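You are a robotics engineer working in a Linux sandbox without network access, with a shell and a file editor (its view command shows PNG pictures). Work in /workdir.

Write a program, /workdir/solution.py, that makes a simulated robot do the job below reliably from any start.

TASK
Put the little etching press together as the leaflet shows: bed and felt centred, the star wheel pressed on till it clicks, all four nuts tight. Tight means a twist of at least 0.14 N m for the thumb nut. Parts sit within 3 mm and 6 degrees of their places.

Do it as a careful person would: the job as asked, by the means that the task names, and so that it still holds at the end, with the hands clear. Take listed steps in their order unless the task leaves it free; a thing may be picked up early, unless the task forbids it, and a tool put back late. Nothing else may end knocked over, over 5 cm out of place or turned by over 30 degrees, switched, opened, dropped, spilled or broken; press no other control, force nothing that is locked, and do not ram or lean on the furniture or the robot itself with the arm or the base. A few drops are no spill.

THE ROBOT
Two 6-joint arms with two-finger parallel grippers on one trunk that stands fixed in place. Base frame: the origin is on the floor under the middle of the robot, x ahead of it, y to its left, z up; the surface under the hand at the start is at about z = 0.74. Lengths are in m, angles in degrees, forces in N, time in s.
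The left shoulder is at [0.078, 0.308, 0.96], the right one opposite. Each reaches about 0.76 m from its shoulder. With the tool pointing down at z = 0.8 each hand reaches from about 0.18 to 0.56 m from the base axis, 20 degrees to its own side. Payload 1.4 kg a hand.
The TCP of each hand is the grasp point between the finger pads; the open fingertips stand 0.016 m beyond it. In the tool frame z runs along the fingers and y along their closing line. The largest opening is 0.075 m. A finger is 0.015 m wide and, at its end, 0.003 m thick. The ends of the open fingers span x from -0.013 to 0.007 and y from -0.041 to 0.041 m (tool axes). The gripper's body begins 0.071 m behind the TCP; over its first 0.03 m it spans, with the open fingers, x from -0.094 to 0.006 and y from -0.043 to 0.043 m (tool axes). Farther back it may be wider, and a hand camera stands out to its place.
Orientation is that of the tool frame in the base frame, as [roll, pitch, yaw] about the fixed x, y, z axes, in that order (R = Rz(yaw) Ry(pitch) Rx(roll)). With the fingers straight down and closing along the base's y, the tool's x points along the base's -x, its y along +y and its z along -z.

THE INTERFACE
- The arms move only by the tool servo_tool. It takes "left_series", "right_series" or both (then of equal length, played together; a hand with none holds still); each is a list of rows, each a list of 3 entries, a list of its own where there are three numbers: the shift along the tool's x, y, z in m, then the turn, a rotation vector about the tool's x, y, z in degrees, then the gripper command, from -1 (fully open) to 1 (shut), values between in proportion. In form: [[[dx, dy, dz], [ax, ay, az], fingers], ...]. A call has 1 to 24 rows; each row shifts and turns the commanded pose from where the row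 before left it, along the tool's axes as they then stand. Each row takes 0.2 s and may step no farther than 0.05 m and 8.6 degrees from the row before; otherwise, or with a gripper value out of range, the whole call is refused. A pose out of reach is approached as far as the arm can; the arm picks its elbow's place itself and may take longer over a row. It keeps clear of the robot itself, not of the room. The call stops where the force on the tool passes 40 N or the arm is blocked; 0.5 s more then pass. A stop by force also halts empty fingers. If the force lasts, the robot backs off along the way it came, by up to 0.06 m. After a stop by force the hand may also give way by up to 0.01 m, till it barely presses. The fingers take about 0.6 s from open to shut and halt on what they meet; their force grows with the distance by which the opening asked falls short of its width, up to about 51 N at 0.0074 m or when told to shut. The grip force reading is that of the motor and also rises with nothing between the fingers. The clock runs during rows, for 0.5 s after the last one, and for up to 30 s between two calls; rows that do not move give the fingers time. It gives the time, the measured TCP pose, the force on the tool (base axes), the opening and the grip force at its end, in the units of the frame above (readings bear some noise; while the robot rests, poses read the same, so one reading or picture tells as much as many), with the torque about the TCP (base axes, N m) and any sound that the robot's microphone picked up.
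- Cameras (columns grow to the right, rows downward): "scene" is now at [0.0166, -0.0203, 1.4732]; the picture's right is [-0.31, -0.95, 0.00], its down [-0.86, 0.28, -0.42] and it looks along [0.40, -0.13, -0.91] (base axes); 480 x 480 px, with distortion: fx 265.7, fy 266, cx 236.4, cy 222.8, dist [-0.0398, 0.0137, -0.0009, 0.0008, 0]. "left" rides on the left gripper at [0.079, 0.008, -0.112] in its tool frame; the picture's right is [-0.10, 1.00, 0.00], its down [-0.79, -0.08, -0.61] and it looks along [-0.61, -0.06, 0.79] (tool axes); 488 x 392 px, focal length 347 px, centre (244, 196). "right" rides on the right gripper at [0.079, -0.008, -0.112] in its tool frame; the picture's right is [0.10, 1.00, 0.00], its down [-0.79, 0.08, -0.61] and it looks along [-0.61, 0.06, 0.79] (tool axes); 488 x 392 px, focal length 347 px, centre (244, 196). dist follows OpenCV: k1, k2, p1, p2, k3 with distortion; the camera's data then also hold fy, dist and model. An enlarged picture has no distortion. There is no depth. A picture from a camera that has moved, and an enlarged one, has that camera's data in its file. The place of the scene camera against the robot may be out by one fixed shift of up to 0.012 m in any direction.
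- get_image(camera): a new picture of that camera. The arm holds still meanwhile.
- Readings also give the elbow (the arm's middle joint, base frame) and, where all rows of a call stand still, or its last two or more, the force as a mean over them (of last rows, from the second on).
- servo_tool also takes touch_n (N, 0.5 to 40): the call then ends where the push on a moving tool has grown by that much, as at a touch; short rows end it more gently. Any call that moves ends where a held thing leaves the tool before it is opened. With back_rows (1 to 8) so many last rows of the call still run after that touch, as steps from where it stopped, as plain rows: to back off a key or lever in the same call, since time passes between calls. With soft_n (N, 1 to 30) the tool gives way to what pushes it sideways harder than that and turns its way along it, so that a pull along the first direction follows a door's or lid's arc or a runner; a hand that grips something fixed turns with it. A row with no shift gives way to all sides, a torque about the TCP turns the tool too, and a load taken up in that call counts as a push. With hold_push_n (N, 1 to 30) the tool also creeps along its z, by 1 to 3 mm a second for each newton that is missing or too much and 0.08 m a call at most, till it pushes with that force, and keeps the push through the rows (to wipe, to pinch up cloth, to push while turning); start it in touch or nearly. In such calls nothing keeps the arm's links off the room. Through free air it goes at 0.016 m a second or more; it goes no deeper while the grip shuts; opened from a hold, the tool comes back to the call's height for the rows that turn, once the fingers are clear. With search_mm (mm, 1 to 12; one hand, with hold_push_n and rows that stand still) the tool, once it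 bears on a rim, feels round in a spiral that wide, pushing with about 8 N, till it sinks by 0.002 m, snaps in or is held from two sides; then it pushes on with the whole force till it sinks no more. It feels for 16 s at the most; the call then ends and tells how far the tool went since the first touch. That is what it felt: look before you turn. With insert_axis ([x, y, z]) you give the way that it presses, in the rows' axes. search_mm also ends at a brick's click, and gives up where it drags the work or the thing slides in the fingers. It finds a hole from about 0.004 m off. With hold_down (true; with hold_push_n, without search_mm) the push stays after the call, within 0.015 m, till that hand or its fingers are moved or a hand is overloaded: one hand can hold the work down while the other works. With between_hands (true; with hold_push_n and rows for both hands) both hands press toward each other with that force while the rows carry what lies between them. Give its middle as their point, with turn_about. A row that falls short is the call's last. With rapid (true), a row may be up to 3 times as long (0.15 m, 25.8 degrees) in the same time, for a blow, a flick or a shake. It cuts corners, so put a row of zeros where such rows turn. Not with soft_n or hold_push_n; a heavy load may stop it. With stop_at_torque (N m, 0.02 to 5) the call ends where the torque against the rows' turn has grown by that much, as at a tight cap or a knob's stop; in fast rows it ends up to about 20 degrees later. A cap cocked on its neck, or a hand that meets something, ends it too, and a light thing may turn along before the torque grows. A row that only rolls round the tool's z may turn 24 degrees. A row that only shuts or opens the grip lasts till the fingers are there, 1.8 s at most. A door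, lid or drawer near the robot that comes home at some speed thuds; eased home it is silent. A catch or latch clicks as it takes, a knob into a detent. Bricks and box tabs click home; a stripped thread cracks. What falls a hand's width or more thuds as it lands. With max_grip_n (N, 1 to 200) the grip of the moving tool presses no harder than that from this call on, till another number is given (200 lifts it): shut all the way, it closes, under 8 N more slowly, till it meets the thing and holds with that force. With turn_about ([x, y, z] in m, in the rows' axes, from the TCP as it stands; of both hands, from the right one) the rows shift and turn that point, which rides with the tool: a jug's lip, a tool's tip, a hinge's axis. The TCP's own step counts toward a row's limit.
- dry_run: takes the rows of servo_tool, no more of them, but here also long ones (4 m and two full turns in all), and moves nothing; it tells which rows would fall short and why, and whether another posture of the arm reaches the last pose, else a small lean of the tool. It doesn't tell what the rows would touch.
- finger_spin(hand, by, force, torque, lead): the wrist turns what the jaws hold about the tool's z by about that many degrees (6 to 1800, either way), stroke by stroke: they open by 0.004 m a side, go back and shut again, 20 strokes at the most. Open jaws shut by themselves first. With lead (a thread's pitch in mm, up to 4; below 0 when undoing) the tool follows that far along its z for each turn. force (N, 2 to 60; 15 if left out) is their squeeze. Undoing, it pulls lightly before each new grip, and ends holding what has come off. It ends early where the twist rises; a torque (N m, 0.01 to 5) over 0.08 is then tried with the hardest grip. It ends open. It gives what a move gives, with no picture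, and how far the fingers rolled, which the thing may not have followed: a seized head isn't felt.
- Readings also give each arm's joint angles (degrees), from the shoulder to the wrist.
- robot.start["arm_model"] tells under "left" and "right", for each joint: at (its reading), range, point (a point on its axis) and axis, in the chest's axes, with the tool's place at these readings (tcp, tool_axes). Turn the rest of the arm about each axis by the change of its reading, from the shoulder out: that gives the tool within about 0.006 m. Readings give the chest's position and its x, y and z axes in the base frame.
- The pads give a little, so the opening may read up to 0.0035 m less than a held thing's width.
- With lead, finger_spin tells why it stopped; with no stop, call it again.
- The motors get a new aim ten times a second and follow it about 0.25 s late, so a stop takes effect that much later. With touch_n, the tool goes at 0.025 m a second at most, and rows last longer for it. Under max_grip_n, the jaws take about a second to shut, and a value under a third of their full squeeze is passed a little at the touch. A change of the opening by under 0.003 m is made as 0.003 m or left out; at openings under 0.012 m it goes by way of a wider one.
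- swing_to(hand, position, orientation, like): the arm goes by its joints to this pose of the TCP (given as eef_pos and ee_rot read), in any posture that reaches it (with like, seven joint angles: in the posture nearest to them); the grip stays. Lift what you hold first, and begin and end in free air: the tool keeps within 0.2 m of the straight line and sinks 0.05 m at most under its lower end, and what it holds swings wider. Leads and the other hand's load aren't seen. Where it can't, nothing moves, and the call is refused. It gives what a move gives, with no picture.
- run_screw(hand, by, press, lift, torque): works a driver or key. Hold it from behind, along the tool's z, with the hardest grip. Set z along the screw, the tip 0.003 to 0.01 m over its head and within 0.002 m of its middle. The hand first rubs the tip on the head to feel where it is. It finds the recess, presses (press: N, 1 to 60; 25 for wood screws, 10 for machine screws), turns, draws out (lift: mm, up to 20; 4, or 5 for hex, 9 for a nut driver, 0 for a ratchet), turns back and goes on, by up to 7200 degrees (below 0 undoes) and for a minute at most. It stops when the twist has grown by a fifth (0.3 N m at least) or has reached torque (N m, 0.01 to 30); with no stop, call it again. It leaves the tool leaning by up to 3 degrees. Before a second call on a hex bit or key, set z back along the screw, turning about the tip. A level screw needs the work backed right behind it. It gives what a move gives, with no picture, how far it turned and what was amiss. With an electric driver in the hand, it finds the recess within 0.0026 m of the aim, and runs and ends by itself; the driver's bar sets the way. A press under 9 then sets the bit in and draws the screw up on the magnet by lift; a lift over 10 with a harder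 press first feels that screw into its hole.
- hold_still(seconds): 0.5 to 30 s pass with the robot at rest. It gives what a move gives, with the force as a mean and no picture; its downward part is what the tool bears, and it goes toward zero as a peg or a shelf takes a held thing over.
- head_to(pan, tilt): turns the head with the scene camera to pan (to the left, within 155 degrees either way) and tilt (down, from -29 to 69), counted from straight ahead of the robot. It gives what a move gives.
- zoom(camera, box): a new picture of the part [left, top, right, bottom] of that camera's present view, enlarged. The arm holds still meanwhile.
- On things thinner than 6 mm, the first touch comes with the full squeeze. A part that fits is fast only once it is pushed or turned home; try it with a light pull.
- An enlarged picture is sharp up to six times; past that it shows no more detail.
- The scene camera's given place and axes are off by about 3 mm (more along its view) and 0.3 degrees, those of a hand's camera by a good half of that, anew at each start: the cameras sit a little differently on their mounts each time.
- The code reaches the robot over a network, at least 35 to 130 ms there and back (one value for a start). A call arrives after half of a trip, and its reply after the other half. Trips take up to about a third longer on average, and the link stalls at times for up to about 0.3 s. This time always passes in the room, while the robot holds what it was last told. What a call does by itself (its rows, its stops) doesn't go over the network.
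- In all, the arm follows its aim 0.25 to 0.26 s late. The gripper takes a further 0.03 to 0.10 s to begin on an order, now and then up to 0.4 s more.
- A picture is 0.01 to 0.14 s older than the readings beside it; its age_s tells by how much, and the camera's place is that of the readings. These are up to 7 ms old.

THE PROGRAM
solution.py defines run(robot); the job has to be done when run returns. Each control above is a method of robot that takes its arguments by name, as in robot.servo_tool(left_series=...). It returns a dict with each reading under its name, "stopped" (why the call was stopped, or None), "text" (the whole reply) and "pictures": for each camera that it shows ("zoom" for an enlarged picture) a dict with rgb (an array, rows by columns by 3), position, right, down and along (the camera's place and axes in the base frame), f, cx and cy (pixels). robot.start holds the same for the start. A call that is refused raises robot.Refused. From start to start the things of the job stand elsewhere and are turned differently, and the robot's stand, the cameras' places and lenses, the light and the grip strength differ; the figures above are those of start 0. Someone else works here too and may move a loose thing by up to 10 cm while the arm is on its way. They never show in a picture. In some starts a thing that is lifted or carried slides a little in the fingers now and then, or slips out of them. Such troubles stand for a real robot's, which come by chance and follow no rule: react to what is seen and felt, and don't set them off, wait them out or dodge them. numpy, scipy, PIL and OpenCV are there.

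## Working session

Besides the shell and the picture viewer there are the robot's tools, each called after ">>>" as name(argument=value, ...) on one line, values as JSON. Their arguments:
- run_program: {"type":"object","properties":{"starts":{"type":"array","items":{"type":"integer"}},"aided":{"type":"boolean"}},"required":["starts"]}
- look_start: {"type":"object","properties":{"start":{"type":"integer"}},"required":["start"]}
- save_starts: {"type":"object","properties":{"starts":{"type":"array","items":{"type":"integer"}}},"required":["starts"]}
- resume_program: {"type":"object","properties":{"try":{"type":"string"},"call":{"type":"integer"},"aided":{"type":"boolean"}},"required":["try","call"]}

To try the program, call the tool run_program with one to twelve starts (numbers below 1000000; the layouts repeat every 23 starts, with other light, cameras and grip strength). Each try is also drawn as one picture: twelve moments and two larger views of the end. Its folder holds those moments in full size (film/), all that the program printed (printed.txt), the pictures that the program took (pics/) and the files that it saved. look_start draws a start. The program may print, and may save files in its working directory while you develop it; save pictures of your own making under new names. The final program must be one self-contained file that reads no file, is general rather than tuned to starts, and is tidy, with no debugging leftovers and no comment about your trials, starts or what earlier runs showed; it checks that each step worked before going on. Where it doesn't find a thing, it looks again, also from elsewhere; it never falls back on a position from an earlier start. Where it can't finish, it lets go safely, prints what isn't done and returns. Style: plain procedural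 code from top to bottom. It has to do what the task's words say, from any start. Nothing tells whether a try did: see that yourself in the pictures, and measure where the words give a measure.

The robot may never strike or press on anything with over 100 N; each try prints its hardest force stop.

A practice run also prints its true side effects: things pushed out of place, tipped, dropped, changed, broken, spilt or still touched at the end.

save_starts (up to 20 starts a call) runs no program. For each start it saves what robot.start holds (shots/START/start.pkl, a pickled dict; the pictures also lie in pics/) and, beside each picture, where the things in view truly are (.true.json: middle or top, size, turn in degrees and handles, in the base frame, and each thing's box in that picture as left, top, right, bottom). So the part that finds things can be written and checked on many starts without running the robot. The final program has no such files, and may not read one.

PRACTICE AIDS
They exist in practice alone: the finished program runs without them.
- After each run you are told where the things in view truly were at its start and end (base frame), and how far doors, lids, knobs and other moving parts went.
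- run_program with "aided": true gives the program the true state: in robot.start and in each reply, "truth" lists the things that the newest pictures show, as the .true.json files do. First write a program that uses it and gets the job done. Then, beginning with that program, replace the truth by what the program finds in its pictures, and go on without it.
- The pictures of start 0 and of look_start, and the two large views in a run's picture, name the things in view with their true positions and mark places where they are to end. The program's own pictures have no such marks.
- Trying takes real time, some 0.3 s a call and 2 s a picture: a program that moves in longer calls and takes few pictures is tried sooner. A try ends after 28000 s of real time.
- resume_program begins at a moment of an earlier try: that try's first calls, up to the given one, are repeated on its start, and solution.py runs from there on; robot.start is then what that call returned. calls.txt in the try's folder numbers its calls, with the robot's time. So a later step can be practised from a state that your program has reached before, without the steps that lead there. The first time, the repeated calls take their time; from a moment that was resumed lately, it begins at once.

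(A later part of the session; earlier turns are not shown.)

```bash
cd /workdir && cat src/0*.py src/1*.py src/2*.py
```

```text
"""Put the little etching press together.

Every part has a model made of convex pieces. The models' edges are fitted to the pictures, and one Kalman
filter keeps the poses of all parts together with the errors of both arms and of all cameras. Grasps and paths
are planned against the same models. Lengths are in mm and angles in degrees, except in the calls to the robot.
"""
import functools
import itertools

import cv2
import numpy as np
from scipy.sparse.csgraph import shortest_path
from scipy.spatial import ConvexHull
from scipy.spatial.transform import Rotation

cv2.setNumThreads(1)
RAD = np.pi / 180
X, Y, Z = np.eye(3)


class Record:
    """Just some named values."""

    def __init__(self, **values):
        self.__dict__.update(values)


class Trouble(Exception):
    """A step did not work out."""


# ---------------------------------------------------------------- poses

def norm(v):
    return np.linalg.norm(v, axis=-1)


def unit(v):
    v = np.asarray(v, float)
    return v / np.maximum(norm(v), 1e-12)[..., None]


def shift(v):
    """The pose (or poses) of a pure translation."""
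    v = np.asarray(v, float)
    T = np.zeros(v.shape[:-1] + (4, 4)) + np.eye(4)
    T[..., :3, 3] = v
    return T


def turn(axis, angle=1.0):
    """The pose (or poses) of a pure rotation by the rotation vector axis * angle."""
    v = np.asarray(angle, float)[..., None] * np.asarray(axis, float)
    T = shift(np.zeros(v.shape))
    T[..., :3, :3] = Rotation.from_rotvec(v.reshape(-1, 3), degrees=True).as_matrix().reshape(v.shape + (3,))
    return T


def frame(origin, x, y, z):
    T = shift(origin + 0 * x + 0 * y + 0 * z)
    T[..., :3, 0], T[..., :3, 1], T[..., :3, 2] = x, y, z
    return T


def inverse(T):
    back = np.zeros(T.shape) + np.eye(4)
    back[..., :3, :3] = np.swapaxes(T[..., :3, :3], -1, -2)
    back[..., :3, 3:] = -back[..., :3, :3] @ T[..., :3, 3:]
    return back


def apply(T, points):
    """Points (n by 3) carried by a pose, or by each of many poses."""
    return points @ np.swapaxes(T[..., :3, :3], -1, -2) + T[..., None, :3, 3]


def spot(T, point=(0, 0, 0)):
    """Where a point given in a frame lies."""
    return T[..., :3, :3] @ np.asarray(point, float) + T[..., :3, 3]


def nudge(T, step):
    """A pose shifted by step[:3] and turned about its own origin by step[3:], both in the outer axes."""
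    moved = turn(step[..., 3:]) @ T
    moved[..., :3, 3] = T[..., :3, 3] + step[..., :3]
    return moved


def between(A, B):
    """The step that nudges pose A to pose B."""
    rotation = Rotation.from_matrix(B[..., :3, :3] @ np.swapaxes(A[..., :3, :3], -1, -2))
    return np.concatenate([B[..., :3, 3] - A[..., :3, 3], rotation.as_rotvec(degrees=True)], axis=-1)


def angle_between(a, b):
    return np.arccos(np.clip((unit(a) * unit(b)).sum(-1), -1, 1)) / RAD


def swing(a, b):
    """The shortest rotation vector that takes direction a to direction b."""
    return unit(np.cross(a, b)) * angle_between(a, b)[..., None]


def across(d):
    """Two unit vectors at right angles to d."""
    a = unit(np.cross(d, Z if abs(d[2]) < 0.9 else X))
    return a, np.cross(d, a)


# ---------------------------------------------------------------- shapes

def prism(outline, low, high, axis=2):
    order = ([2, 0, 1], [0, 2, 1], [0, 1, 2])[axis]
    A, B = (np.array([[a, b, c] for a, b in outline], float)[:, order] for c in (low, high))
    return loft(A, B)


def loft(A, B):
    """The convex piece between two polygons with matching corners."""
    A, B = np.asarray(A, float), np.asarray(B, float)
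    lines = [(P[i - 1], P[i]) for P in (A, B) for i in range(len(P))] + list(zip(A, B))
    return dict(lines=lines, ribs=lines, corners=np.r_[A, B])


def box(x0, x1, y0, y1, z0, z1):
    return prism([(x0, y0), (x1, y0), (x1, y1), (x0, y1)], z0, z1)


def circle(centre, axis, radius, count):
    """Points round a circle, and its tangents there."""
    a, b = across(axis)
    t = np.arange(count)[:, None] * 2 * np.pi / count
    return centre + radius * (a * np.cos(t) + b * np.sin(t)), b * np.cos(t) - a * np.sin(t)


def rod(a, b, radius):
    a, b = np.array(a, float), np.array(b, float)
    axis, count = unit(b - a), 6 if radius < 5 else 12
    A, B = (circle(end, axis, radius, count)[0] for end in (a, b))
    return dict(rods=[(a, b, radius)], rings=[(a, axis, radius), (b, axis, radius)], corners=np.r_[A, B],
                ribs=list(zip(A, B))[::2 if radius < 8 else 1])


def ring(centre, axis, radius):
    """The rim of a hole."""
    return dict(rings=[(np.array(centre, float), axis, radius)])


def ball(centre, radius):
    centre = np.array(centre, float)
    return dict(balls=[(centre, radius)], corners=np.concatenate([circle(centre, d, radius, 8)[0] for d in (X, Y, Z)]))


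def along(a, b, step):
    count = max(1, round(norm(b - a) / step))
    return a + (b - a) * ((np.arange(count) + 0.5) / count)[:, None]


def make_shape(pieces, step=1.0):
    """Gather what is needed to draw a shape's edges (sampled every step) and to measure distances to it."""
    def gather(key):
        return [item for piece in pieces for item in piece.get(key, [])]

    edges = [(along(a, b, step), unit(b - a)) for a, b in gather('lines')]
    edges += [circle(c, d, r, max(10, round(2 * np.pi * r / step))) for c, d, r in gather('rings')]
    hulls = [ConvexHull(piece['corners']).equations for piece in pieces if 'corners' in piece]
    hulls = [planes[np.unique(planes.round(4) + 0, axis=0, return_index=True)[1]] for planes in hulls]
    corners = np.unique(np.array(gather('corners')).round(3), axis=0)
    probes = np.concatenate([corners] + [along(a, b, 5) for a, b in gather('ribs')])
    return Record(points=np.concatenate([p for p, _ in edges]), step=step,
                  tangents=np.concatenate([d + 0 * p for p, d in edges]), rods=gather('rods'), balls=gather('balls'),
                  hulls=hulls, planes=np.concatenate(hulls), starts=np.cumsum([0] + [len(h) for h in hulls[:-1]]),
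                  solids=[piece['corners'] for piece in pieces if 'corners' in piece], corners=corners,
                  probes=probes, low=corners.min(0), high=corners.max(0), radius=norm(corners).max())


def outline(shape, eye):
    """Points and tangents of all edges of a shape, with the contours of its round pieces as seen from eye."""
    points, tangents = [shape.points], [shape.tangents]
    for a, b, radius in shape.rods:
        axis = unit(b - a)
        to_eye = eye - a - axis * ((eye - a) @ axis)
        k, out = min(radius / max(norm(to_eye), 1e-6), 0.99), unit(to_eye)
        for side in (1, -1):
            offset = radius * (out * k + side * np.cross(axis, out) * np.sqrt(1 - k * k))
            points.append(along(a, b, shape.step) + offset)
            tangents.append(axis + 0 * points[-1])
    for centre, radius in shape.balls:
        p, t = circle(centre, unit(eye - centre), radius, round(2 * np.pi * radius / shape.step))
        points.append(p)
        tangents.append(t)
    return np.concatenate(points), np.concatenate(tangents)


def hidden(shape, points, eye, slack=0.12):
    """Whether the shape, shrunk by slack, lies between eye and each point."""
    planes = shape.planes
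    at_eye = planes[:, :3] @ eye + planes[:, 3] + slack
    fall = at_eye - (points @ planes[:, :3].T + planes[:, 3] + slack)
    cut = at_eye / np.where(np.abs(fall) < 1e-9, 1e-9, fall)
    entering = fall > -1e-9
    enter = np.maximum.reduceat(np.where(entering, cut, 0), shape.starts, axis=1)
    leave = np.minimum.reduceat(np.where(entering, 1, cut), shape.starts, axis=1)
    return (np.maximum(enter, 0) < np.minimum(leave, 1)).any(1)


def gap(shape, points, most=30.0):
    """The distance of points from a shape (below 0 inside it), up to most."""
    result = np.full(points.shape[:-1], most)
    near = ((points > shape.low - most) & (points < shape.high + most)).all(-1)
    if near.any():
        close = points[near].T
        result[near] = np.min([(h[:, :3] @ close + h[:, 3:]).max(0) for h in shape.hulls], axis=0).clip(max=most)
    return result


# ---------------------------------------------------------------- the parts

TABLE = 740.0
BOARD = 9.0
SLEEPER = 8.0
FEET = 4.0
ROD_TOP = 151.0
SIGNS = (1, -1)
RODS = [(28 * sx, 38 * sy) for sx in SIGNS for sy in SIGNS]


def base_pieces():
    """Origin under the middle of the plate, which stands on feet; the red mark is on the side of -y."""
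    pieces = [box(-104.5, 104.5, -50.2, 50.2, 0, 12), box(-30, 30, -52, -50.2, 2.5, 10.5)]
    pieces += [dict(corners=box(-98, 98, -46, 46, -FEET, 0)['corners'])]
    pieces += [rod([x, y, 12], [x, y, ROD_TOP - 0.5], 2.73) for x, y in RODS]
    for x, y in itertools.product((78, -78), (35, -35)):
        pieces.append(box(x - 8.5, x + 8.5, y - 4.9, y + 4.9, 12, 58.5))
        for s in SIGNS:
            prong = [(x + s * 3.5, 58.5), (x + s * 8.5, 58.5), (x + s * 8.5, 68), (x + s * 5.5, 68), (x + s * 3.5, 65)]
            pieces.append(prism(prong, y - 4.9, y + 4.9, axis=1))
    return pieces


def cheek_pieces():
    pieces = [box(-6.5, 6.5, -8, 8, 0, 35)]
    for s in SIGNS:
        column = [(s * 6.5, 0), (s * 39, 0), (s * 39, 112), (s * 8.5, 112), (s * 6.5, 109)]
        pieces += [prism(column, -8, 8, axis=1), ring([s * 28, 0, 112], Z, 3.4), ring([s * 28, 0, 0], Z, 3.4)]
    return pieces


def roller_pieces(*lengths):
    return [rod([0, a, 0], [0, b, 0], radius) for a, b, radius in lengths]


def wheel_pieces():
    """Origin at the mouth of the hub's hole."""
    pieces = [rod([0, 0, 0], [0, 0, 32], 11)]
    for d in (X, Y, -X, -Y):
        pieces += [rod(10.7 * d + 16 * Z, 41 * d + 16 * Z, 3), ball(46 * d + 16 * Z, 6)]
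    return pieces


def block_pieces():
    return [box(-6, 6, -8, 8, -14, 14), box(-10, 10, 8.7, 11.5, -4, 14), box(-10, 10, -11.5, -8.7, -4, 14)]


def bridge_pieces():
    return [box(-39, 39, -8, 8, -5, 5)] + [ring([x, 0, z], Z, 3.4) for x in (28, -28) for z in (5, -5)]


def nut_pieces():
    """A twelve-sided head over a round collar."""
    corners = [(12 * np.cos(a), 12 * np.sin(a)) for a in np.arange(12) * 30 * RAD]
    head = prism(corners, -3, 7)
    head.update(lines=head['lines'][:24], rods=[(-3 * Z, 7 * Z, 11.85)])
    return [head, rod(-7 * Z, -3 * Z, 7), ring([0, 0, 7], Z, 3.1), ring([0, 0, -7], Z, 3.1)]


SHAPES = dict(
    base=make_shape(base_pieces(), 2),
    cheek=make_shape(cheek_pieces(), 1.5),
    guide=make_shape(roller_pieces((-29, 29, 7), (-41, -29, 3), (29, 41, 3))),
    drive=make_shape(roller_pieces((-29, 29, 15), (-58, -29, 6), (29, 47, 6), (-70, -58, 4))),
    wheel=make_shape(wheel_pieces()),
    bed=make_shape([box(-100, 100, -28, 28, -5, 5)], 1.5),
    felt=make_shape([box(-70, 70, -27, 27, -2.5, 2.5)], 1.5),
    top=make_shape(roller_pieces((-29, 29, 15), (-47, -29, 6), (29, 47, 6))),
    block=make_shape(block_pieces(), 0.7),
    bridge=make_shape(bridge_pieces()),
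    nut=make_shape(nut_pieces(), 0.7))

SWEPT_WHEEL = make_shape([rod([0, 0, 0], [0, 0, 32], 11), rod([0, 0, 10], [0, 0, 22], 53)], 20)
PLATE = [box(-105, 105, -52, 52, -3, 70), box(-42, 42, -52, 52, 0, 156)]
FOOTPRINTS = [make_shape(PLATE, 50), make_shape(PLATE + [box(-22, 22, -82, -52, 1, 105), box(-53, 53, -90, -52, 12, 95)], 50)]

# The places of the parts in the frame of the base.
SEATS = dict(
    cheek=[shift([0, y, 12]) for y in (38, -38)],
    guide=[shift([x, 0, 61]) for x in (78, -78)],
    drive=[shift([0, 0, 53])],
    wheel=[shift([0, -58, 53]) @ turn(X, 90)],
    bed=[shift([0, 0, 73])],
    felt=[shift([0, 0, 80.5])],
    top=[shift([0, 0, 98])],
    block=[shift([0, y, 118]) for y in (38, -38)],
    bridge=[shift([0, y, 137]) for y in (38, -38)],
    nut=[shift([x, y, 149]) for x, y in RODS])

# Height of a finger along the tool's z, its extent in x there and its thickness.
FINGER = [(16, -5, 7, 3), (6, -14, 7.4, 5.5), (-12, -27, 8, 10.5), (-30, -42, 9, 17), (-44, -60, 9.5, 22),
          (-55, -94, 10, 30), (-68, -94, 10, 30)]
WIDEST = 75.0
PINCH = np.array([-2, 0, 8.])


@functools.cache
def gripper_shape(opening, with_camera=True):
    """The gripper in the tool's frame, for an opening in whole mm."""
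    pieces = [box(-94, 19, -50, 50, -88, -68), box(-88, -68, -15, 15, -109, -88),
              rod([-44, 0, -88], [-44, 0, -200], 31)]
    if with_camera:
        pieces += [box(-13, 80, -14, 14, -128, -108), box(72, 107, -26, 26, -141, -115)]
    for s in SIGNS:
        inner = s * opening / 2
        slices = [[(x0, inner, z), (x1, inner, z), (x1, inner + s * t, z), (x0, inner + s * t, z)]
                  for z, x0, x1, t in FINGER]
        pieces += [loft(a, b) for a, b in zip(slices, slices[1:])]
    return make_shape(pieces, 20)cat: 'src/0*.py': No such file or directory
```

```bash
cd /workdir && cat src/3*.py src/4*.py src/50*.py
```

```text
# ---------------------------------------------------------------- the arms' geometry

SHOULDER = np.array([60, 300, 960.])
UPPER_ARM, FOREARM, WRIST, HAND = 264, np.array([-60, 0, 245.]), 74, np.array([44, 0, 166.2])
STRAIGHT = np.arctan2(-FOREARM[0], FOREARM[2]) / RAD
LOWEST = np.array([-100, -88, STRAIGHT, -88, -88, -118])
HIGHEST = np.array([100, 118, 170, 88, 88, 118])
JOINT_AXES = np.array([Z, Y, Y, Y, X, Z])


def links(arm, u):
    """The frames of the six joints and of the tool for joint angles u."""
    offsets = [SHOULDER * [1, arm.side, 1], 20 * X, UPPER_ARM * Z, FOREARM, WRIST * Z, 0 * Z]
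    T, frames = np.eye(4), []
    for j, offset in enumerate(offsets):
        T = T @ shift(offset) @ turn(JOINT_AXES[j], u[..., j])
        frames.append(T)
    return frames + [T @ shift(HAND)]


def forward(arm, u):
    return links(arm, u)[-1]


def solve(arm, T):
    """The joint angles for tool poses; the elbow's angle falls below STRAIGHT where the pose is too far."""
    w = spot(T, -HAND) - SHOULDER * [1, arm.side, 1]
    heading = np.arctan2(w[..., 1], w[..., 0]) / RAD
    M = turn(Z, -heading) @ T
    pitch = np.arctan2(M[..., 0, 2], M[..., 2, 2])
    out = np.hypot(w[..., 0], w[..., 1]) - 20 - WRIST * np.sin(pitch)
    up = w[..., 2] - WRIST * np.cos(pitch)
    forearm = norm(FOREARM)
    cosine = (out ** 2 + up ** 2 - UPPER_ARM ** 2 - forearm ** 2) / (2 * UPPER_ARM * forearm)
    bend = np.arccos(np.clip(cosine, -1, 1))
    shoulder = (np.arctan2(out, up) - np.arctan2(forearm * np.sin(bend), UPPER_ARM + forearm * np.cos(bend))) / RAD
    elbow = STRAIGHT + bend / RAD - 100 * np.maximum(cosine - 1, 0)
    return np.stack([heading, shoulder, elbow, (pitch / RAD - shoulder - elbow + 180) % 360 - 180,
                     np.arcsin(np.clip(-M[..., 1, 2], -1, 1)) / RAD, np.arctan2(M[..., 1, 0], M[..., 1, 1]) / RAD], -1)


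def gravity_load(arm, u):
    """Roughly the torque (N m) that the arm's own weight puts on each joint."""
    frames = links(arm, u)
    at = [spot(T) for T in frames]
    weights = [(1, 12, (at[1] + at[2]) / 2), (2, 9, (at[2] + at[3]) / 2), (3, 4.5, spot(frames[3], [-40, 0, 52])),
               (4, 4, at[4]), (5, 6.5, spot(frames[6], [-44, 0, -90]))]
    torques = [sum((np.cross(centre - at[j], -weight * Z) * (frames[j][..., :3, :3] @ JOINT_AXES[j])).sum(-1)
                   for link, weight, centre in weights if link >= j) for j in range(6)]
    return np.stack(torques, -1) / 1000


LIMBS = [(1, make_shape([rod([0, 0, -60], [0, 0, UPPER_ARM + 30], 48)], 50)),
         (2, make_shape([rod([-50, 0, -20], FOREARM + 30 * Z, 48)], 50)),
         (3, make_shape([rod([-25, 0, -30], [-25, 0, WRIST + 25], 52)], 50))]


def limbs(arm, u):
    """The shapes of the upper arm, forearm and wrist, with their poses."""
    frames = links(arm, u)
    return [(shape, frames[j]) for j, shape in LIMBS]


# ---------------------------------------------------------------- what is known, and how well

world = Record(robot=None, cov=np.zeros((0, 0)), bodies=[], parts=[], fixtures=[], boards=[], arms=[], scene=None,
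               base=None, table=None)

USUAL_LOAD = np.array([0, 9, 5, 0.4, 0, 0])
PLAY = np.array([0.17, 0.06, 0.04, 0.05, 0.1, 0.08])
WANDER = np.array([0.05, 0.07, 0.07, 0.1, 0.1, 0.1])


def claim(sigmas):
    """Add unknowns with these standard deviations to the filter and return their indices."""
    count = len(world.cov)
    world.cov = np.pad(world.cov, (0, len(sigmas)))
    world.cov[count:, count:] = np.diag(np.square(sigmas))
    return slice(count, count + len(sigmas))


def six(mm, degrees):
    """Standard deviations of a pose; each argument is one number, or a pair for level and upright."""
    return np.concatenate([np.broadcast_to(v, 2)[[0, 0, 1]] for v in (mm, degrees)]).astype(float)


def add_body(T, sigmas, on=None, **more):
    """A rigid body with pose T in the frame of what it is on: an arm, another body or (None) the room."""
    body = Record(T=T, on=on, slot=claim(sigmas), **more)
    world.bodies.append(body)
    return body


def is_arm(thing):
    return hasattr(thing, 'side')


def error_terms(arm, u, play):
    """A joint is off by a constant, by its sag, by its play and by a wandering rest: the four factors."""
    return np.stack([1 + 0 * u, gravity_load(arm, u) - USUAL_LOAD, play + 0 * u, 1 + 0 * u], axis=-2)


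def joint_error(arm, u, play=0):
    return (error_terms(arm, u, play) * arm.error).sum(-2)


def true_joints(arm):
    return arm.read + joint_error(arm, arm.read, arm.play)


def where(thing):
    """The pose of a body, or of an arm's tool, in the room."""
    if thing is None:
        return np.eye(4)
    return thing.tool if is_arm(thing) else where(thing.on) @ thing.T


def both(R):
    return np.kron(np.eye(2), R[:3, :3])


def lever(offset):
    """How a point at an offset shifts and turns with a nudge."""
    L = np.eye(6)
    L[:3, 3:] = np.cross(np.eye(3), offset).T * RAD
    return L


def sway(thing, point):
    """How a point riding on a thing shifts and turns with each unknown of the filter."""
    J = np.zeros((6, len(world.cov)))
    if thing is None:
        return J
    if is_arm(thing):
        frames = links(thing, true_joints(thing))
        axes = [T[:3, :3] @ axis for T, axis in zip(frames, JOINT_AXES)]
        screws = np.array([np.r_[np.cross(a, point - spot(T)) * RAD, a] for T, a in zip(frames, axes)]).T
        J[:, thing.slot] = np.hstack([screws * term for term in error_terms(thing, thing.read, thing.play)])
        return J
    J[:, thing.slot] = lever(point - spot(where(thing))) @ both(where(thing.on))
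    return J + sway(thing.on, point)


def absorb(H, information, pull):
    """Kalman update with a measurement of H @ unknowns, given by its information matrix and vector."""
    cross = world.cov @ H.T
    gain = cross @ np.linalg.inv(np.eye(len(H)) + information @ H @ cross)
    change = gain @ pull
    world.cov = world.cov - gain @ information @ cross.T
    world.cov = (world.cov + world.cov.T) / 2
    for body in world.bodies:
        body.T = nudge(body.T, change[body.slot])
    for arm in world.arms:
        arm.error += change[arm.slot].reshape(4, 6)
        arm.tool = forward(arm, true_joints(arm))


def spread(body, sigmas):
    """The covariance of a body's pose if it shifts, and turns about its middle or the fingers, by sigmas."""
    pivot = PINCH if is_arm(body.on) else spot(body.T, (body.shape.low + body.shape.high) / 2)
    L = lever(spot(body.T) - pivot) * sigmas
    return L @ L.T


def assume(body, T, sigmas):
    """Take it as measured that a body has the pose T on what it is on."""
    information = np.linalg.inv(spread(body, sigmas))
    absorb(np.eye(len(world.cov))[body.slot], information, information @ between(body.T, T))


def loosen(body, sigmas):
    """Allow for the body having moved."""
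    world.cov[body.slot, body.slot] += spread(body, sigmas)


def attach(body, holder):
    """From now on the body rides on holder."""
    T = where(body)
    F = both(where(holder)).T @ (sway(body, spot(T)) - sway(holder, spot(T)))
    rows = F @ world.cov
    rows[:, body.slot] = rows @ F.T
    world.cov[body.slot, :], world.cov[:, body.slot] = rows, rows.T
    body.T, body.on = inverse(where(holder)) @ T, holder


def restart(body, T, sigmas, holder=None):
    """Forget where a body was, and begin anew from a pose in the room."""
    world.cov[body.slot, :] = world.cov[:, body.slot] = 0
    body.T, body.on = inverse(where(holder)) @ T, holder
    loosen(body, sigmas)


def note_joints(arm, u):
    """Follow the arm to new joint readings."""
    change = u - arm.read
    play = np.clip(arm.play + change / PLAY, -1, 1)
    keep = np.exp(-np.abs(change).max() / 25)
    rest = slice(arm.slot.stop - 6, arm.slot.stop)
    world.cov[rest, :] *= keep
    world.cov[:, rest] *= keep
    world.cov[rest, rest] += np.diag((1 - keep ** 2) * WANDER ** 2 + (0.15 * PLAY * (play - arm.play)) ** 2)
    arm.error[3] *= keep
    arm.read, arm.play = u, play
    arm.tool = forward(arm, true_joints(arm))


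def tool_reading(reply, arm):
    T = shift(np.array(reply[arm.name + '_eef_pos']) * 1000)
    T[:3, :3] = Rotation.from_euler('xyz', reply[arm.name + '_ee_rot'], degrees=True).as_matrix()
    return T


def camera_reading(picture):
    U, _, V = np.linalg.svd(np.c_[picture['right'], picture['down'], picture['along']])
    return frame(np.array(picture['position']) * 1000, *(U @ V).T)


def add_camera(name, picture, T, sigmas, on=None):
    height, width = picture['rgb'].shape[:2]
    return add_body(T, sigmas, on, name=name, given=T, size=np.array([width, height]), f=picture['f'],
                    centre=np.array([picture['cx'], picture['cy']]), barrel=picture.get('dist', [0, 0])[:2])


def wake(robot):
    """Set up the arms and cameras from the first readings."""
    world.robot = robot
    pictures = robot.start['pictures']
    world.scene = add_camera('scene', pictures['scene'], camera_reading(pictures['scene']), six(7, 0.4))
    for name, side in (('left', 1), ('right', -1)):
        sigmas = np.r_[2, 2.5, 2, 3, 1.5, 2.5, 0, 0.25, 0.25, 0.3, 0.3, 0.3, 0.04 + 0 * PLAY, WANDER]
        arm = Record(name=name, side=side, slot=claim(sigmas), error=np.zeros((4, 6)), play=np.zeros(6), load=None,
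                     opening=robot.start[name + '_opening'] * 1000, fingers=-1.0, force=np.zeros(3))
        arm.error[2] = -PLAY
        arm.aim = tool_reading(robot.start, arm)
        arm.read = solve(arm, arm.aim)
        arm.tool = arm.aim
        arm.camera = add_camera(name, pictures[name], inverse(arm.aim) @ camera_reading(pictures[name]),
                                six(1.5, 0.25), arm)
        world.arms.append(arm)


# ---------------------------------------------------------------- fitting models to pictures

NOTHING = Record(score=0.0, amount=0.0, surprise=0.0)


def pixels(view, points):
    """Where points given in the camera's frame lie in a view."""
    return points[..., :2] / np.maximum(points[..., 2:], 1) * view.f + view.centre


def make_view(camera, rgb, f, centre):
    return Record(camera=camera, rgb=rgb, f=f, centre=np.array(centre), size=np.array(rgb.shape[1::-1]),
                  smooth=cv2.GaussianBlur(rgb.astype(np.float32), (0, 0), 0.8))


def zoom(camera, low, high, most=6):
    """An enlarged view of at least this box of the camera's picture."""
    share = np.clip(((high - low) / camera.size).max(), 1 / most, 1)
    half = camera.size * share / 2
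    middle = np.clip((low + high) / 2, half, camera.size - half)
    box_ = np.r_[middle - half, middle + half].clip(0, np.tile(camera.size, 2))
    picture = world.robot.zoom(camera=camera.name, box=box_.tolist())['pictures']['zoom']
    if camera.on is not None:
        note_joints(camera.on, solve(camera.on, camera_reading(picture) @ inverse(camera.given)))
    return make_view(camera, picture['rgb'], picture['f'], (picture['cx'], picture['cy']))


def plain_pixels(camera, points):
    """Where points of the room lie in a camera's own picture, with the lens's distortion."""
    seen = apply(inverse(where(camera)), points)
    flat = (seen[:, :2] / np.maximum(seen[:, 2:], 1)).clip(-1.2, 1.2)
    r2 = (flat ** 2).sum(1, keepdims=True)
    return flat * (1 + camera.barrel[0] * r2 + camera.barrel[1] * r2 ** 2) * camera.f + camera.centre


def zoom_on(camera, points, margin=8.0):
    """An enlarged view of points of the room, with a margin in mm around them."""
    uv = plain_pixels(camera, points)
    pad = margin * camera.f / norm(points - spot(where(camera))).min()
    return zoom(camera, (uv.min(0) - pad).clip(0, camera.size), (uv.max(0) + pad).clip(0, camera.size),
                6 if camera.on is None else 4)


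def screens(part, view):
    """All that may hide a part from a camera: shapes, their poses and how much to shrink them by."""
    things = [(board.shape, where(board), 2.5) for board in world.boards]
    things += [(body.shape, where(body), 0.12) for body in world.parts if body is not part and body.found]
    things += [(gripper_shape(round(arm.opening), arm is not view.camera.on), arm.tool, -0.6) for arm in world.arms]
    return things + [(limb, T, 0) for arm in world.arms for limb, T in limbs(arm, true_joints(arm))]


def in_sight(points, eye, things):
    """Which points of the room none of the things hides from eye."""
    clear = np.ones(len(points), bool)
    if not len(points):
        return clear
    middle = points.mean(0)
    spread, way = norm(points - middle).max(), unit(middle - eye)
    for shape, T, slack in things:
        centre = spot(T, (shape.low + shape.high) / 2) - eye
        off = norm(centre - way * np.clip(centre @ way, 0, norm(middle - eye)))
        if off < spread + norm(shape.high - shape.low) / 2 and clear.any():
            back = inverse(T)
            clear[clear] = ~hidden(shape, apply(back, points[clear]), spot(back, eye), slack)
    return clear


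def edge_samples(shape, T, view, C, things):
    """The visible edge points of a shape at T from a camera at C, with their pixels, normals and weights."""
    eye = spot(inverse(T), spot(C))
    points, tangents = outline(shape, eye)
    M = inverse(C) @ T
    seen = apply(M, points)
    uv = pixels(view, seen)
    keep = np.flatnonzero((seen[:, 2] > 20) & ((uv > 3) & (uv < view.size - 4)).all(1))
    keep = keep[~hidden(shape, points[keep], eye)]
    keep = keep[in_sight(apply(T, points[keep]), spot(C), things)]
    way = (pixels(view, apply(M, points[keep] + 0.1 * tangents[keep])) - uv[keep]) * 10
    return Record(points=points[keep], uv=uv[keep], normals=unit(way)[:, ::-1] * [-1, 1],
                  weights=np.minimum(1, norm(way) * shape.step / 3))


def edge_slopes(samples, T, view, C):
    """How far each sample moves along its normal for a nudge of the shape."""
    room = apply(T, samples.points)
    seen = apply(inverse(C), room)
    slope = np.c_[samples.normals, -(samples.normals * seen[:, :2]).sum(1) / seen[:, 2]] * view.f / seen[:, 2:]
    slope = slope @ C[:3, :3].T
    return np.c_[slope, np.cross(room - spot(T), slope) * RAD], pixels(view, seen)


def nearby_edges(view, samples, reach):
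    """The four strongest edges of the picture along each sample's normal: their offsets and strengths (0 to 1)."""
    steps = np.arange(-reach - 2, reach + 3, dtype=np.float32)
    profile = 0
    for aside in (-1.5, 0, 1.5):
        start = samples.uv - 0.5 + samples.normals[:, ::-1] * [aside, -aside]
        grid = (start[:, None] + samples.normals[:, None] * steps[:, None]).astype(np.float32)
        profile = profile + cv2.remap(view.smooth, grid, None, cv2.INTER_LINEAR, borderMode=cv2.BORDER_REPLICATE)
    slope = norm(profile[:, 2:] - profile[:, :-2]) / 6
    a, b, c = slope[:, :-2], slope[:, 1:-1], slope[:, 2:]
    peaks = np.where((b > a) & (b >= c), b, 0)
    offsets = (steps[2:-2] + 0.5 * (a - c) / np.minimum(a - 2 * b + c, -1e-6)) * (peaks > 0)
    best = np.argsort(-peaks, axis=1)[:, :4]
    peaks = np.take_along_axis(peaks, best, 1)
    return np.take_along_axis(offsets, best, 1), peaks ** 2 / (peaks ** 2 + 4.0 ** 2)


def likely_shifts(view, samples, reach, count):
    """The shifts (pixels) within reach at which the samples lie best on edges of their own direction."""
    low = (samples.uv.min(0) - reach - 4).clip(0).astype(int) // 2 * 2
    high = np.minimum(samples.uv.max(0) + reach + 4, view.size).astype(int) // 2 * 2
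    small = cv2.resize(view.smooth[low[1]:high[1], low[0]:high[0]], None, fx=0.5, fy=0.5, interpolation=cv2.INTER_AREA)
    gx, gy = cv2.Sobel(small, -1, 1, 0) / 8, cv2.Sobel(small, -1, 0, 1) / 8
    r = int(reach / 2)
    bins = np.round(np.arctan2(samples.normals[:, 1], samples.normals[:, 0]) / np.pi * 8).astype(int) % 8
    cells = np.round((samples.uv - low) / 2 - 0.5).astype(int)
    votes = np.zeros((2 * r + 1, 2 * r + 1), np.float32)
    for b in np.unique(bins):
        c, s = np.cos(b * np.pi / 8), np.sin(b * np.pi / 8)
        head_on, aside = ((gx * c + gy * s) ** 2).sum(2), ((gy * c - gx * s) ** 2).sum(2)
        match = cv2.GaussianBlur((head_on / (head_on + 4 * aside + 25)).astype(np.float32), (0, 0), 1)
        match = cv2.copyMakeBorder(match, r, r + 2, r, r + 2, cv2.BORDER_CONSTANT, value=0.1)
        for (u, v), weight in zip(cells[bins == b], samples.weights[bins == b]):
            votes += weight * match[v:v + 2 * r + 1, u:u + 2 * r + 1]
    peaks = np.argwhere(votes == cv2.dilate(votes, np.ones((5, 5), np.uint8)))
    return (peaks[np.argsort(-votes[tuple(peaks.T)])[:count], ::-1] - r) * 2.0


def settle(shape, T, step, view, C, things, prior, doubt):
    """Refine the nudge that lays a shape on the picture's edges, from about doubt pixels off."""
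    stages = [(20, (8, 6, 4, 3)), (10, (3, 2.5, 2, 1.5)), (5, (1.5, 1, 1, 0.8))]
    for reach, widths in stages[0 if doubt > 3.5 else 1:]:
        samples = edge_samples(shape, nudge(T, step), view, C, things)
        if samples.weights.sum() < 8:
            return NOTHING
        offsets, strengths = nearby_edges(view, samples, reach)
        for width in np.repeat(widths, 2):
            J, uv = edge_slopes(samples, nudge(T, step), view, C)
            misses = offsets - ((uv - samples.uv) * samples.normals).sum(1, keepdims=True)
            shares = strengths * np.exp(-0.5 * (misses / width) ** 2)
            shares /= shares.sum(1, keepdims=True) + 0.15
            information = J.T @ (J * (shares.sum(1) * samples.weights / width ** 2)[:, None])
            pull = J.T @ ((shares * misses).sum(1) * samples.weights / width ** 2) + information @ step
            step = np.linalg.solve(information + prior, pull)
    amount = samples.weights.sum()
    return Record(score=shares.sum(1) @ samples.weights / amount, amount=amount, step=step, information=information,
                  pull=pull, surprise=np.sqrt(step @ prior @ step), T=nudge(T, step))


def fit(shape, T, cov, view, things, tries=3):
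    """The best fit of a shape expected at T with the covariance cov; its score runs from 0 to about 0.85."""
    C = where(view.camera)
    samples = edge_samples(shape, T, view, C, things)
    if samples.weights.sum() < 8:
        return NOTHING
    cov = cov + 1e-4 * np.eye(6)
    prior = np.linalg.inv(cov)
    J = edge_slopes(samples, T, view, C)[0]
    doubt = np.sqrt(np.percentile(((J @ cov) * J).sum(1), 90))
    starts = [np.zeros(6)]
    if doubt > 3.5:
        shifts = likely_shifts(view, samples, min(3 * doubt, 150), tries)
        starts = [np.linalg.solve(J.T @ J / 100 + prior, J.T @ (samples.normals @ s) / 100) for s in shifts]
    fits = [settle(shape, T, step, view, C, things, prior, doubt) for step in starts]
    return max(fits, key=lambda found: found.score and found.score - 0.002 * found.surprise ** 2)


def relative_sway(thing, camera, point):
    return sway(thing, point) - sway(camera, point)


def learn(part, view, found):
    """Update the filter with a fit; say whether the change was small enough to be taken at its word."""
    T, C = where(part), where(view.camera)
    way = spot(T, (part.shape.low + part.shape.high) / 2) - spot(C)
    rough = 0.1 * max(norm(found.step[3:]), norm(found.step[:3]) / 5) * (view.camera.on is not None)
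    rough *= rough > 0.2
    blur = 0.08 + 0.0005 * norm(way)
    floor = np.diag(six(blur + 4 * rough, 0.1 + 25 * blur / part.shape.radius + rough) ** 2)
    floor[:3, :3] += np.outer(way, way) * (0.004 + 1.2 * blur / part.shape.radius) ** 2
    damp = np.linalg.inv(np.eye(6) + found.information @ floor)
    absorb(relative_sway(part, view.camera, spot(T)), damp @ found.information, damp @ found.pull)
    return not rough


def try_fit(part, view, extra=np.zeros(6)):
    """Fit a part where it is expected, with extra standard deviations allowed for its pose."""
    T = where(part)
    H = relative_sway(part, view.camera, spot(T))
    R = both(where(part.on))
    return fit(part.shape, T, H @ world.cov @ H.T + R @ spread(part, extra) @ R.T, view, screens(part, view))


def slack_of(part):
    """How much a part may have moved unnoticed."""
    if part.on is None and part is world.base:
        return six((5, 0.01), (0.01, 4))
    return six(3, 8) if is_arm(part.on) else six((6, 1.5), (2, 8)) if part.on is None else six(2.5, 4)


def sight(part, view, least=0.5):
    """Fit a part to a view and, if it is there or has moved just a little, learn from it."""
    found = try_fit(part, view)
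    if found.amount and (found.score < 0.74 or found.surprise > 3.5):
        slack = slack_of(part)
        moved = try_fit(part, view, slack)
        if moved.score > max(least + 0.08, found.score + (0.05 if found.surprise < 3.5 else -0.01)):
            loosen(part, slack)
            found = moved
    part.last = found
    if found.score < least or found.surprise > 6:
        return False
    for _ in range(2):
        if found.score < least or learn(part, view, found):
            break
        found = try_fit(part, view)
    return True


def look(camera, parts, points=None, margin=8.0):
    """Take an enlarged picture of some parts (or of the points given) and return those that were seen in it."""
    if points is None:
        points = np.concatenate([apply(where(part), part.shape.corners) for part in parts])
    H = relative_sway(parts[0], camera, points.mean(0))
    view = zoom_on(camera, points, margin + 2 * np.sqrt(np.diag(H @ world.cov @ H.T)[:3].max()))
    world.view = view
    return [part for part in parts if sight(part, view)]
```

```bash
cd /workdir && cat src/60*.py src/65*.py
```

```text
# ---------------------------------------------------------------- room to move

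TRUNK = make_shape([box(-80, 110, -560, 560, 700, 900), box(0, 145, -170, 170, 700, 920), rod(900 * Z, 1500 * Z, 55)]
                   + [rod([60, 300 * s, low], [60, 300 * s, high], radius)
                      for s in SIGNS for low, high, radius in ((760, 880, 102), (880, 1010, 72))], 50)


def other(arm):
    return world.arms[arm is world.arms[0]]


def carried(arm):
    """The part in a hand, with all that is mounted on it."""
    return [part for part in world.parts if arm.load and arm.load in (part, part.on)]


def obstacles(arm, without=()):
    """The shapes and poses of all that an arm has to keep clear of, but for the table."""
    bodies = [part for part in world.parts if part.found and part not in carried(arm)] + world.boards + world.fixtures
    things = [(body.shape, where(body)) for body in bodies if body not in without]
    second = other(arm)
    things += [(gripper_shape(round(second.opening)), second.tool)] + limbs(second, true_joints(second))
    return things + [(TRUNK, np.eye(4))]


def apart(shape, poses, second, T, most):
    """How far a shape at each of the poses is from a second shape at T, up to most."""
    result = np.full(len(poses), float(most))
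    M = inverse(T) @ poses
    centres = spot(M, (shape.low + shape.high) / 2)
    outside = np.maximum(second.low - centres, centres - second.high).clip(0)
    near = np.flatnonzero(norm(outside) < norm(shape.high - shape.low) / 2 + most)
    for batch in np.array_split(near, len(near) // 200 + 1) if len(near) else ():
        result[batch] = np.minimum(gap(second, apply(M[batch], shape.corners), most).min(1),
                                   gap(shape, apply(inverse(M[batch]), second.probes), most).min(1))
    return result


def clearance(shape, poses, things, most=15):
    """How far a shape at each of the poses is from the table and from the things, up to most."""
    result = np.minimum(apply(poses, shape.corners)[..., 2].min(1) - TABLE, most)
    for second, T in things:
        alive = np.flatnonzero(result > -3)
        result[alive] = np.minimum(result[alive], apart(shape, poses[alive], second, T, most))
    return result


def leeway(arm, tools):
    """How many degrees the joints keep from their ends at these poses of the tool."""
    u = solve(arm, tools)
    read = u - arm.error[0]
    bend = np.minimum(u, read)[..., 2] - STRAIGHT
    return np.minimum(np.minimum(read - LOWEST, HIGHEST - read).min(-1), (bend - 10) / 2)


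def room_along(arm, joints, most=25):
    """The clearance of the gripper, of what it holds and of the wrist at each of the joint angles."""
    tools, things = forward(arm, joints), obstacles(arm)
    room = clearance(gripper_shape(round(max(arm.opening, opening_of(arm.fingers)))), tools, things, most)
    if arm.load:
        room = np.minimum(room, clearance(arm.load.shape, tools @ arm.load.T, things, most))
    for shape, poses in limbs(arm, joints)[1:]:
        room = np.minimum(room, clearance(shape, poses, things[-5:-1], most))
    return room


def joint_line(arm, a, b):
    """Joint angles from a to b in steps that each fit a row."""
    travel = norm(np.diff(spot(forward(arm, np.linspace(a, b, 7))), axis=0)).max() * 6
    count = int(max(travel / 22, np.abs(b - a)[[0, 4, 5]].sum() / 7.5, np.abs(b - a).max() / 7.5)) + 1
    return np.linspace(a, b, count + 1)[1:]


def raised(arm, tool, height):
    """Joint angles for about this pose but higher up, leaning outward and drawn in as far as that needs."""
    out = unit((spot(tool) - SHOULDER * [1, arm.side, 1]) * [1, 1, 0])
    options = np.array([nudge(tool, np.r_[height * Z - back * out, np.cross(out, Z) * lean])
                        for back, lean in sorted(itertools.product((0, 15, 30, 60, 90), (0, 6, 12, 20, 30)), key=sum)])
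    good = np.flatnonzero(leeway(arm, options) > 3)
    return solve(arm, options[good[0]]) if len(good) else None


def route(arm, goal):
    """Joint angles along a free way from where the arm is to a pose of the tool."""
    start, end = true_joints(arm), solve(arm, goal)
    wanted = min(22.0, max(6.0, 0.4 * norm(spot(goal) - spot(arm.tool))))
    at_ends = room_along(arm, np.array([start, end])) - 0.5

    def shortfall(vias):
        stops = [start] + [via for via in vias if via is not None] + [end]
        joints = np.concatenate([joint_line(arm, a, b) for a, b in zip(stops, stops[1:])])
        tips = spot(forward(arm, joints))
        needed = np.minimum(wanted, np.minimum(at_ends[0] + 0.3 * norm(tips - spot(arm.tool)),
                                               at_ends[1] + 0.3 * norm(tips - spot(goal))))
        room = room_along(arm, joints)
        return (needed - room).max() + 100 * (room.min() < min(1, at_ends.min())), joints

    top = max(spot(arm.tool)[2], spot(goal)[2])
    plans = [[]] + [[raised(arm, T, up + level * (top - spot(T)[2])) for T in (arm.tool, goal)]
                    for up, level in ((30, 0), (30, 1), (70, 1), (120, 1), (170, 1))]
    dice = np.random.default_rng(0)
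    for _ in range(30):
        ups = [raised(arm, T, dice.uniform(20, 170)) for T in (arm.tool, goal)]
        middle = (start + end) / 2 + dice.normal(size=6) * [12, 12, 12, 12, 12, 20] - [0, 20, 0, 0, 0, 0]
        plans.append([ups[0], middle.clip(LOWEST + 8, HIGHEST - 8), ups[1]])
    best = (np.inf, None)
    for vias in plans:
        best = min(best, shortfall(vias), key=lambda tried: tried[0])
        if best[0] <= 0:
            break
    if best[0] > 10:
        raise Trouble(f'no free way for the {arm.name} arm')
    return best[1]


# ---------------------------------------------------------------- moving

def opening_of(fingers):
    return (1 - fingers) / 2 * WIDEST


def note_reply(reply):
    for arm in world.arms:
        note_joints(arm, solve(arm, tool_reading(reply, arm)))
        arm.opening = reply[arm.name + '_opening'] * 1000
        arm.force = np.array(reply.get(arm.name + '_mean force', reply[arm.name + '_force']))
    return reply


def row_between(A, B, fingers):
    step = between(np.eye(4), inverse(A) @ B)
    return [(step[:3] / 1000).tolist(), step[3:].tolist(), float(fingers)]


def servo(aims, **options):
    """Send arms (aims holds pairs of an arm and poses, as the robot reads them) on; say if they were stopped."""
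    for first in range(0, len(aims[0][1]), 24):
        paths = [(arm, [arm.aim] + list(poses[first:first + 24])) for arm, poses in aims]
        series = {arm.name + '_series': [row_between(A, B, arm.fingers) for A, B in zip(path, path[1:])]
                  for arm, path in paths}
        reply = world.robot.servo_tool(**series, **options)
        stopped = reply['stopped'] or ('fell short' if 'short' in reply['text'] else None)
        for arm, path in paths:
            if not stopped and len(path) > 5:
                for u in solve(arm, np.array(path[1:-3])) + arm.read - solve(arm, arm.aim):
                    note_joints(arm, u)
            arm.aim = tool_reading(reply, arm) if stopped or 'hold_push_n' in options else path[-1]
        world.reply = note_reply(reply)
        if stopped:
            return stopped
    return None


def aims_for(arm, joints):
    """The poses to send so that the joints truly come to these angles."""
    play = np.clip(arm.play + (joints[-1] - joints[max(0, len(joints) - 4)]) / PLAY, -1, 1) if len(joints) > 1 else \
        np.clip(arm.play + (joints[-1] - true_joints(arm)) / PLAY, -1, 1)
    return forward(arm, joints - joint_error(arm, joints, play))


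def in_rows(arm, poses):
    """The poses with as many in between as the size of a row calls for."""
    result = [arm.aim]
    for T in poses:
        A, step = result[-1], between(result[-1], T)
        count = int(max(norm(step[:3]) / 45, norm(step[3:]) / 8.4)) + 1
        result += list(nudge(A, step * np.arange(1, count + 1)[:, None] / count))
    return result[1:]


def travel(arm, goal):
    """Bring the tool to a pose by a free way."""
    for _ in range(3):
        poses = in_rows(arm, aims_for(arm, route(arm, goal)))
        stopped = servo([(arm, poses + poses[-1:])])
        if not stopped:
            arm.aim = nudge(arm.aim, 0.3 * between(arm.aim, forward(arm, arm.read)))
            return
    raise Trouble(f'the {arm.name} arm was held up: {stopped}')


def line_of(arm, goal, step):
    """The poses to send for a straight move to goal; they keep the present lead of the aim over the arm."""
    way = between(arm.tool, goal)
    count = int(max(norm(way[:3]) / step, norm(way[3:]) / min(step, 6))) + 1
    joints = solve(arm, nudge(arm.tool, way * np.arange(1, count + 1)[:, None] / count))
    return in_rows(arm, nudge(aims_for(arm, joints), between(forward(arm, arm.read), arm.aim)))


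def slide(arm, goal, step=10.0, **options):
    """Move the tool straight to a pose, by so many mm a row; say if it was stopped."""
    poses = line_of(arm, goal, step)
    return servo([(arm, poses + poses[-1:])], **options)


def steer(arm, goal, within=0.6, tries=4):
    """Make small moves until the tool is at a pose, as far as the joint readings can tell."""
    for _ in range(tries):
        miss = between(arm.tool, goal)
        if norm(miss[:3]) < within and norm(miss[3:]) < 2 * within:
            break
        slide(arm, goal)


def set_fingers(arm, opening, **options):
    arm.fingers = float(np.clip(1 - 2 * opening / WIDEST, -1, 1))
    return servo([(arm, [arm.aim])], **options)


def pointing(heading, pitch=0.0):
    """The tool pointing down with its camera behind it, then leaning ahead by pitch and turned to a heading."""
    return turn(Z, heading) @ turn(Y, 180 - np.asarray(pitch))


def park(arm):
    """Take an arm out of the way, to its own side."""
    goal = shift([200, 500 * arm.side, 1010]) @ pointing(40 * arm.side, 10)
    if norm(spot(arm.tool) - spot(goal)) > 30:
        travel(arm, goal)


# ---------------------------------------------------------------- getting to know the place

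def parts_of(kind):
    return [part for part in world.parts if part.kind == kind]


def overview():
    """A sharp view from the head of all that the arms can reach."""
    return panorama(np.array(list(itertools.product(range(230, 811, 29), range(-640, 621, 30), (740, 860))), float))


def survey():
    """Find the table, the parts and whatever else stands about."""
    for kind in LOOKS:
        for _ in SEATS.get(kind, [None]):
            world.parts.append(add_body(np.eye(4), six(1, 1), kind=kind, shape=SHAPES[kind], found=False,
                                        seated=False, number=None))
    world.base, world.red = world.parts[0], np.zeros((2, 2))
    for arm in world.arms:
        park(arm)
    view = world.overview = overview()
    map_table(view)
    search(view, world.parts[:3])
    map_clutter(view, 'white grey black', 25000)
    search(view, world.parts)
    map_clutter(view, 'blue red brown brass grey white black', 5000)
    note_red_mark(view)


def note_red_mark(view):
    """Count the red and all visible pixels at the two places where the base's mark may be."""
    T, C = where(world.base), where(view.camera)
    for count, side in zip(world.red, (-1, 1)):
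        points = apply(T, np.array([[x, side * 51, z] for x in range(-24, 25, 3) for z in (5, 6.5, 8)]))
        facing = side * T[:3, 1] @ unit(spot(C) - points[0])
        uv = pixels(view, apply(inverse(C), points)).astype(int)
        seen = in_sight(points, spot(C), screens(world.base, view)) & ((uv >= 0) & (uv < view.size)).all(1)
        count += max(facing - 0.1, 0) * np.array([tinted(view, 'red brown')[uv[seen, 1], uv[seen, 0]].sum(), seen.sum()])


def settle_red_side():
    """Turn the base's frame so that its red mark is on the side of -y; say whether that is certain."""
    votes = 3 * world.red[:, 0] - world.red[:, 1]
    if votes[1] > votes[0]:
        world.base.T, world.red = world.base.T @ turn(Z, 180), world.red[::-1].copy()
    return abs(votes[0] - votes[1]) > 8


def heading_to(arm, point):
    way = point - SHOULDER * [1, arm.side, 1]
    return np.arctan2(way[..., 1], way[..., 0]) / RAD


def vantage(arm, point, distance, aside=0.0, pitch=0.0, room=25):
    """A free pose of the tool whose camera looks at a point, as near as can be to the distance and turn asked."""
    changes = np.array(list(itertools.product((0, 30, 60, 100, 150), range(-60, 61, 15), range(-50, 51, 10))), float)
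    changes = changes[np.argsort(norm(changes * [0.4, 0.6, 1]))]
    tools = pointing(heading_to(arm, point) + aside + changes[:, 1], pitch + changes[:, 2])
    cameras = tools @ arm.camera.T
    tools = shift(point - (distance + changes[:, :1]) * cameras[:, :3, 2] - spot(cameras)) @ tools
    tools = tools[leeway(arm, tools) > 6][:150]
    free = np.flatnonzero(room_along(arm, solve(arm, tools), room + 1) > room) if len(tools) else []
    if not len(free):
        raise Trouble(f'no place for the {arm.name} hand to look from')
    return tools[free[0]]


def calibrate(arm):
    """Learn an arm's errors by looking at the base and at the parts around it from several sides."""
    good = 0
    for distance, aside, pitch in ((330, 0, 0), (260, 45, 15), (260, -45, -10), (300, 20, 25), (300, -20, 10)):
        travel(arm, vantage(arm, spot(where(world.base), 60 * Z), distance, aside, pitch, 30 if good else 60))
        view = world.view = zoom(arm.camera, np.zeros(2), arm.camera.size)
        if sight(world.base, view):
            good += 1
            note_red_mark(view)
            for part in world.parts[1:]:
                if part.found and try_fit(part, view).amount > 60:
                    sight(part, view, 0.62)
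        if good == 3:
            return
    raise Trouble(f'the {arm.name} hand does not see the base')


def missing():
    return [part for part in world.parts if not part.found]


def review(view):
    """Check that the loose parts in a view are where they are thought to be, and search it for the lost ones."""
    for part in world.parts:
        if part.found and part.on is None:
            whole = edge_samples(part.shape, where(part), view, where(view.camera), []).weights.sum()
            if whole > 30 and not sight(part, view) and part.last.amount > 0.6 * whole and in_view(part, view):
                part.found = False
    search(view, world.parts)


def in_view(part, view):
    uv = pixels(view, apply(inverse(where(view.camera)) @ where(part), part.shape.corners))
    return ((uv > 0) & (uv < view.size)).all() and view.rgb[uv[:, 1].astype(int), uv[:, 0].astype(int)].max(1).all()


def find_missing():
    """Look for lost parts: from the head where they last were, then everywhere, then with the hands."""
    if not missing():
        return
    for arm in world.arms:
        park(arm)
    places = [spot(where(part)) for part in missing() if where(part)[2, 3] > 0]
    if places:
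        around = np.array(list(itertools.product(range(-130, 131, 26), range(-130, 131, 26), [TABLE])), float)
        review(panorama(np.concatenate([around + place * [1, 1, 0] for place in places])))
    if missing():
        review(overview())
    places += [spot(where(thing)) for thing in [world.base] + world.boards]
    for place, aside in itertools.product(places, (30, -30)):
        for arm in sorted(world.arms, key=lambda arm: -arm.side * place[1]):
            if missing() and not arm.load:
                try:
                    travel(arm, vantage(arm, np.r_[place[:2], TABLE], 300, aside, -10, 40))
                except Trouble:
                    continue
                review(zoom(arm.camera, np.zeros(2), arm.camera.size))
                park(arm)


def get_ready():
    """Find everything, and learn the errors of both arms."""
    survey()
    for arm in world.arms:
        use(arm)
        calibrate(arm)
    settle_red_side()
    map_table(world.overview)
    world.stances, world.stance_costs = stances(), {}
```

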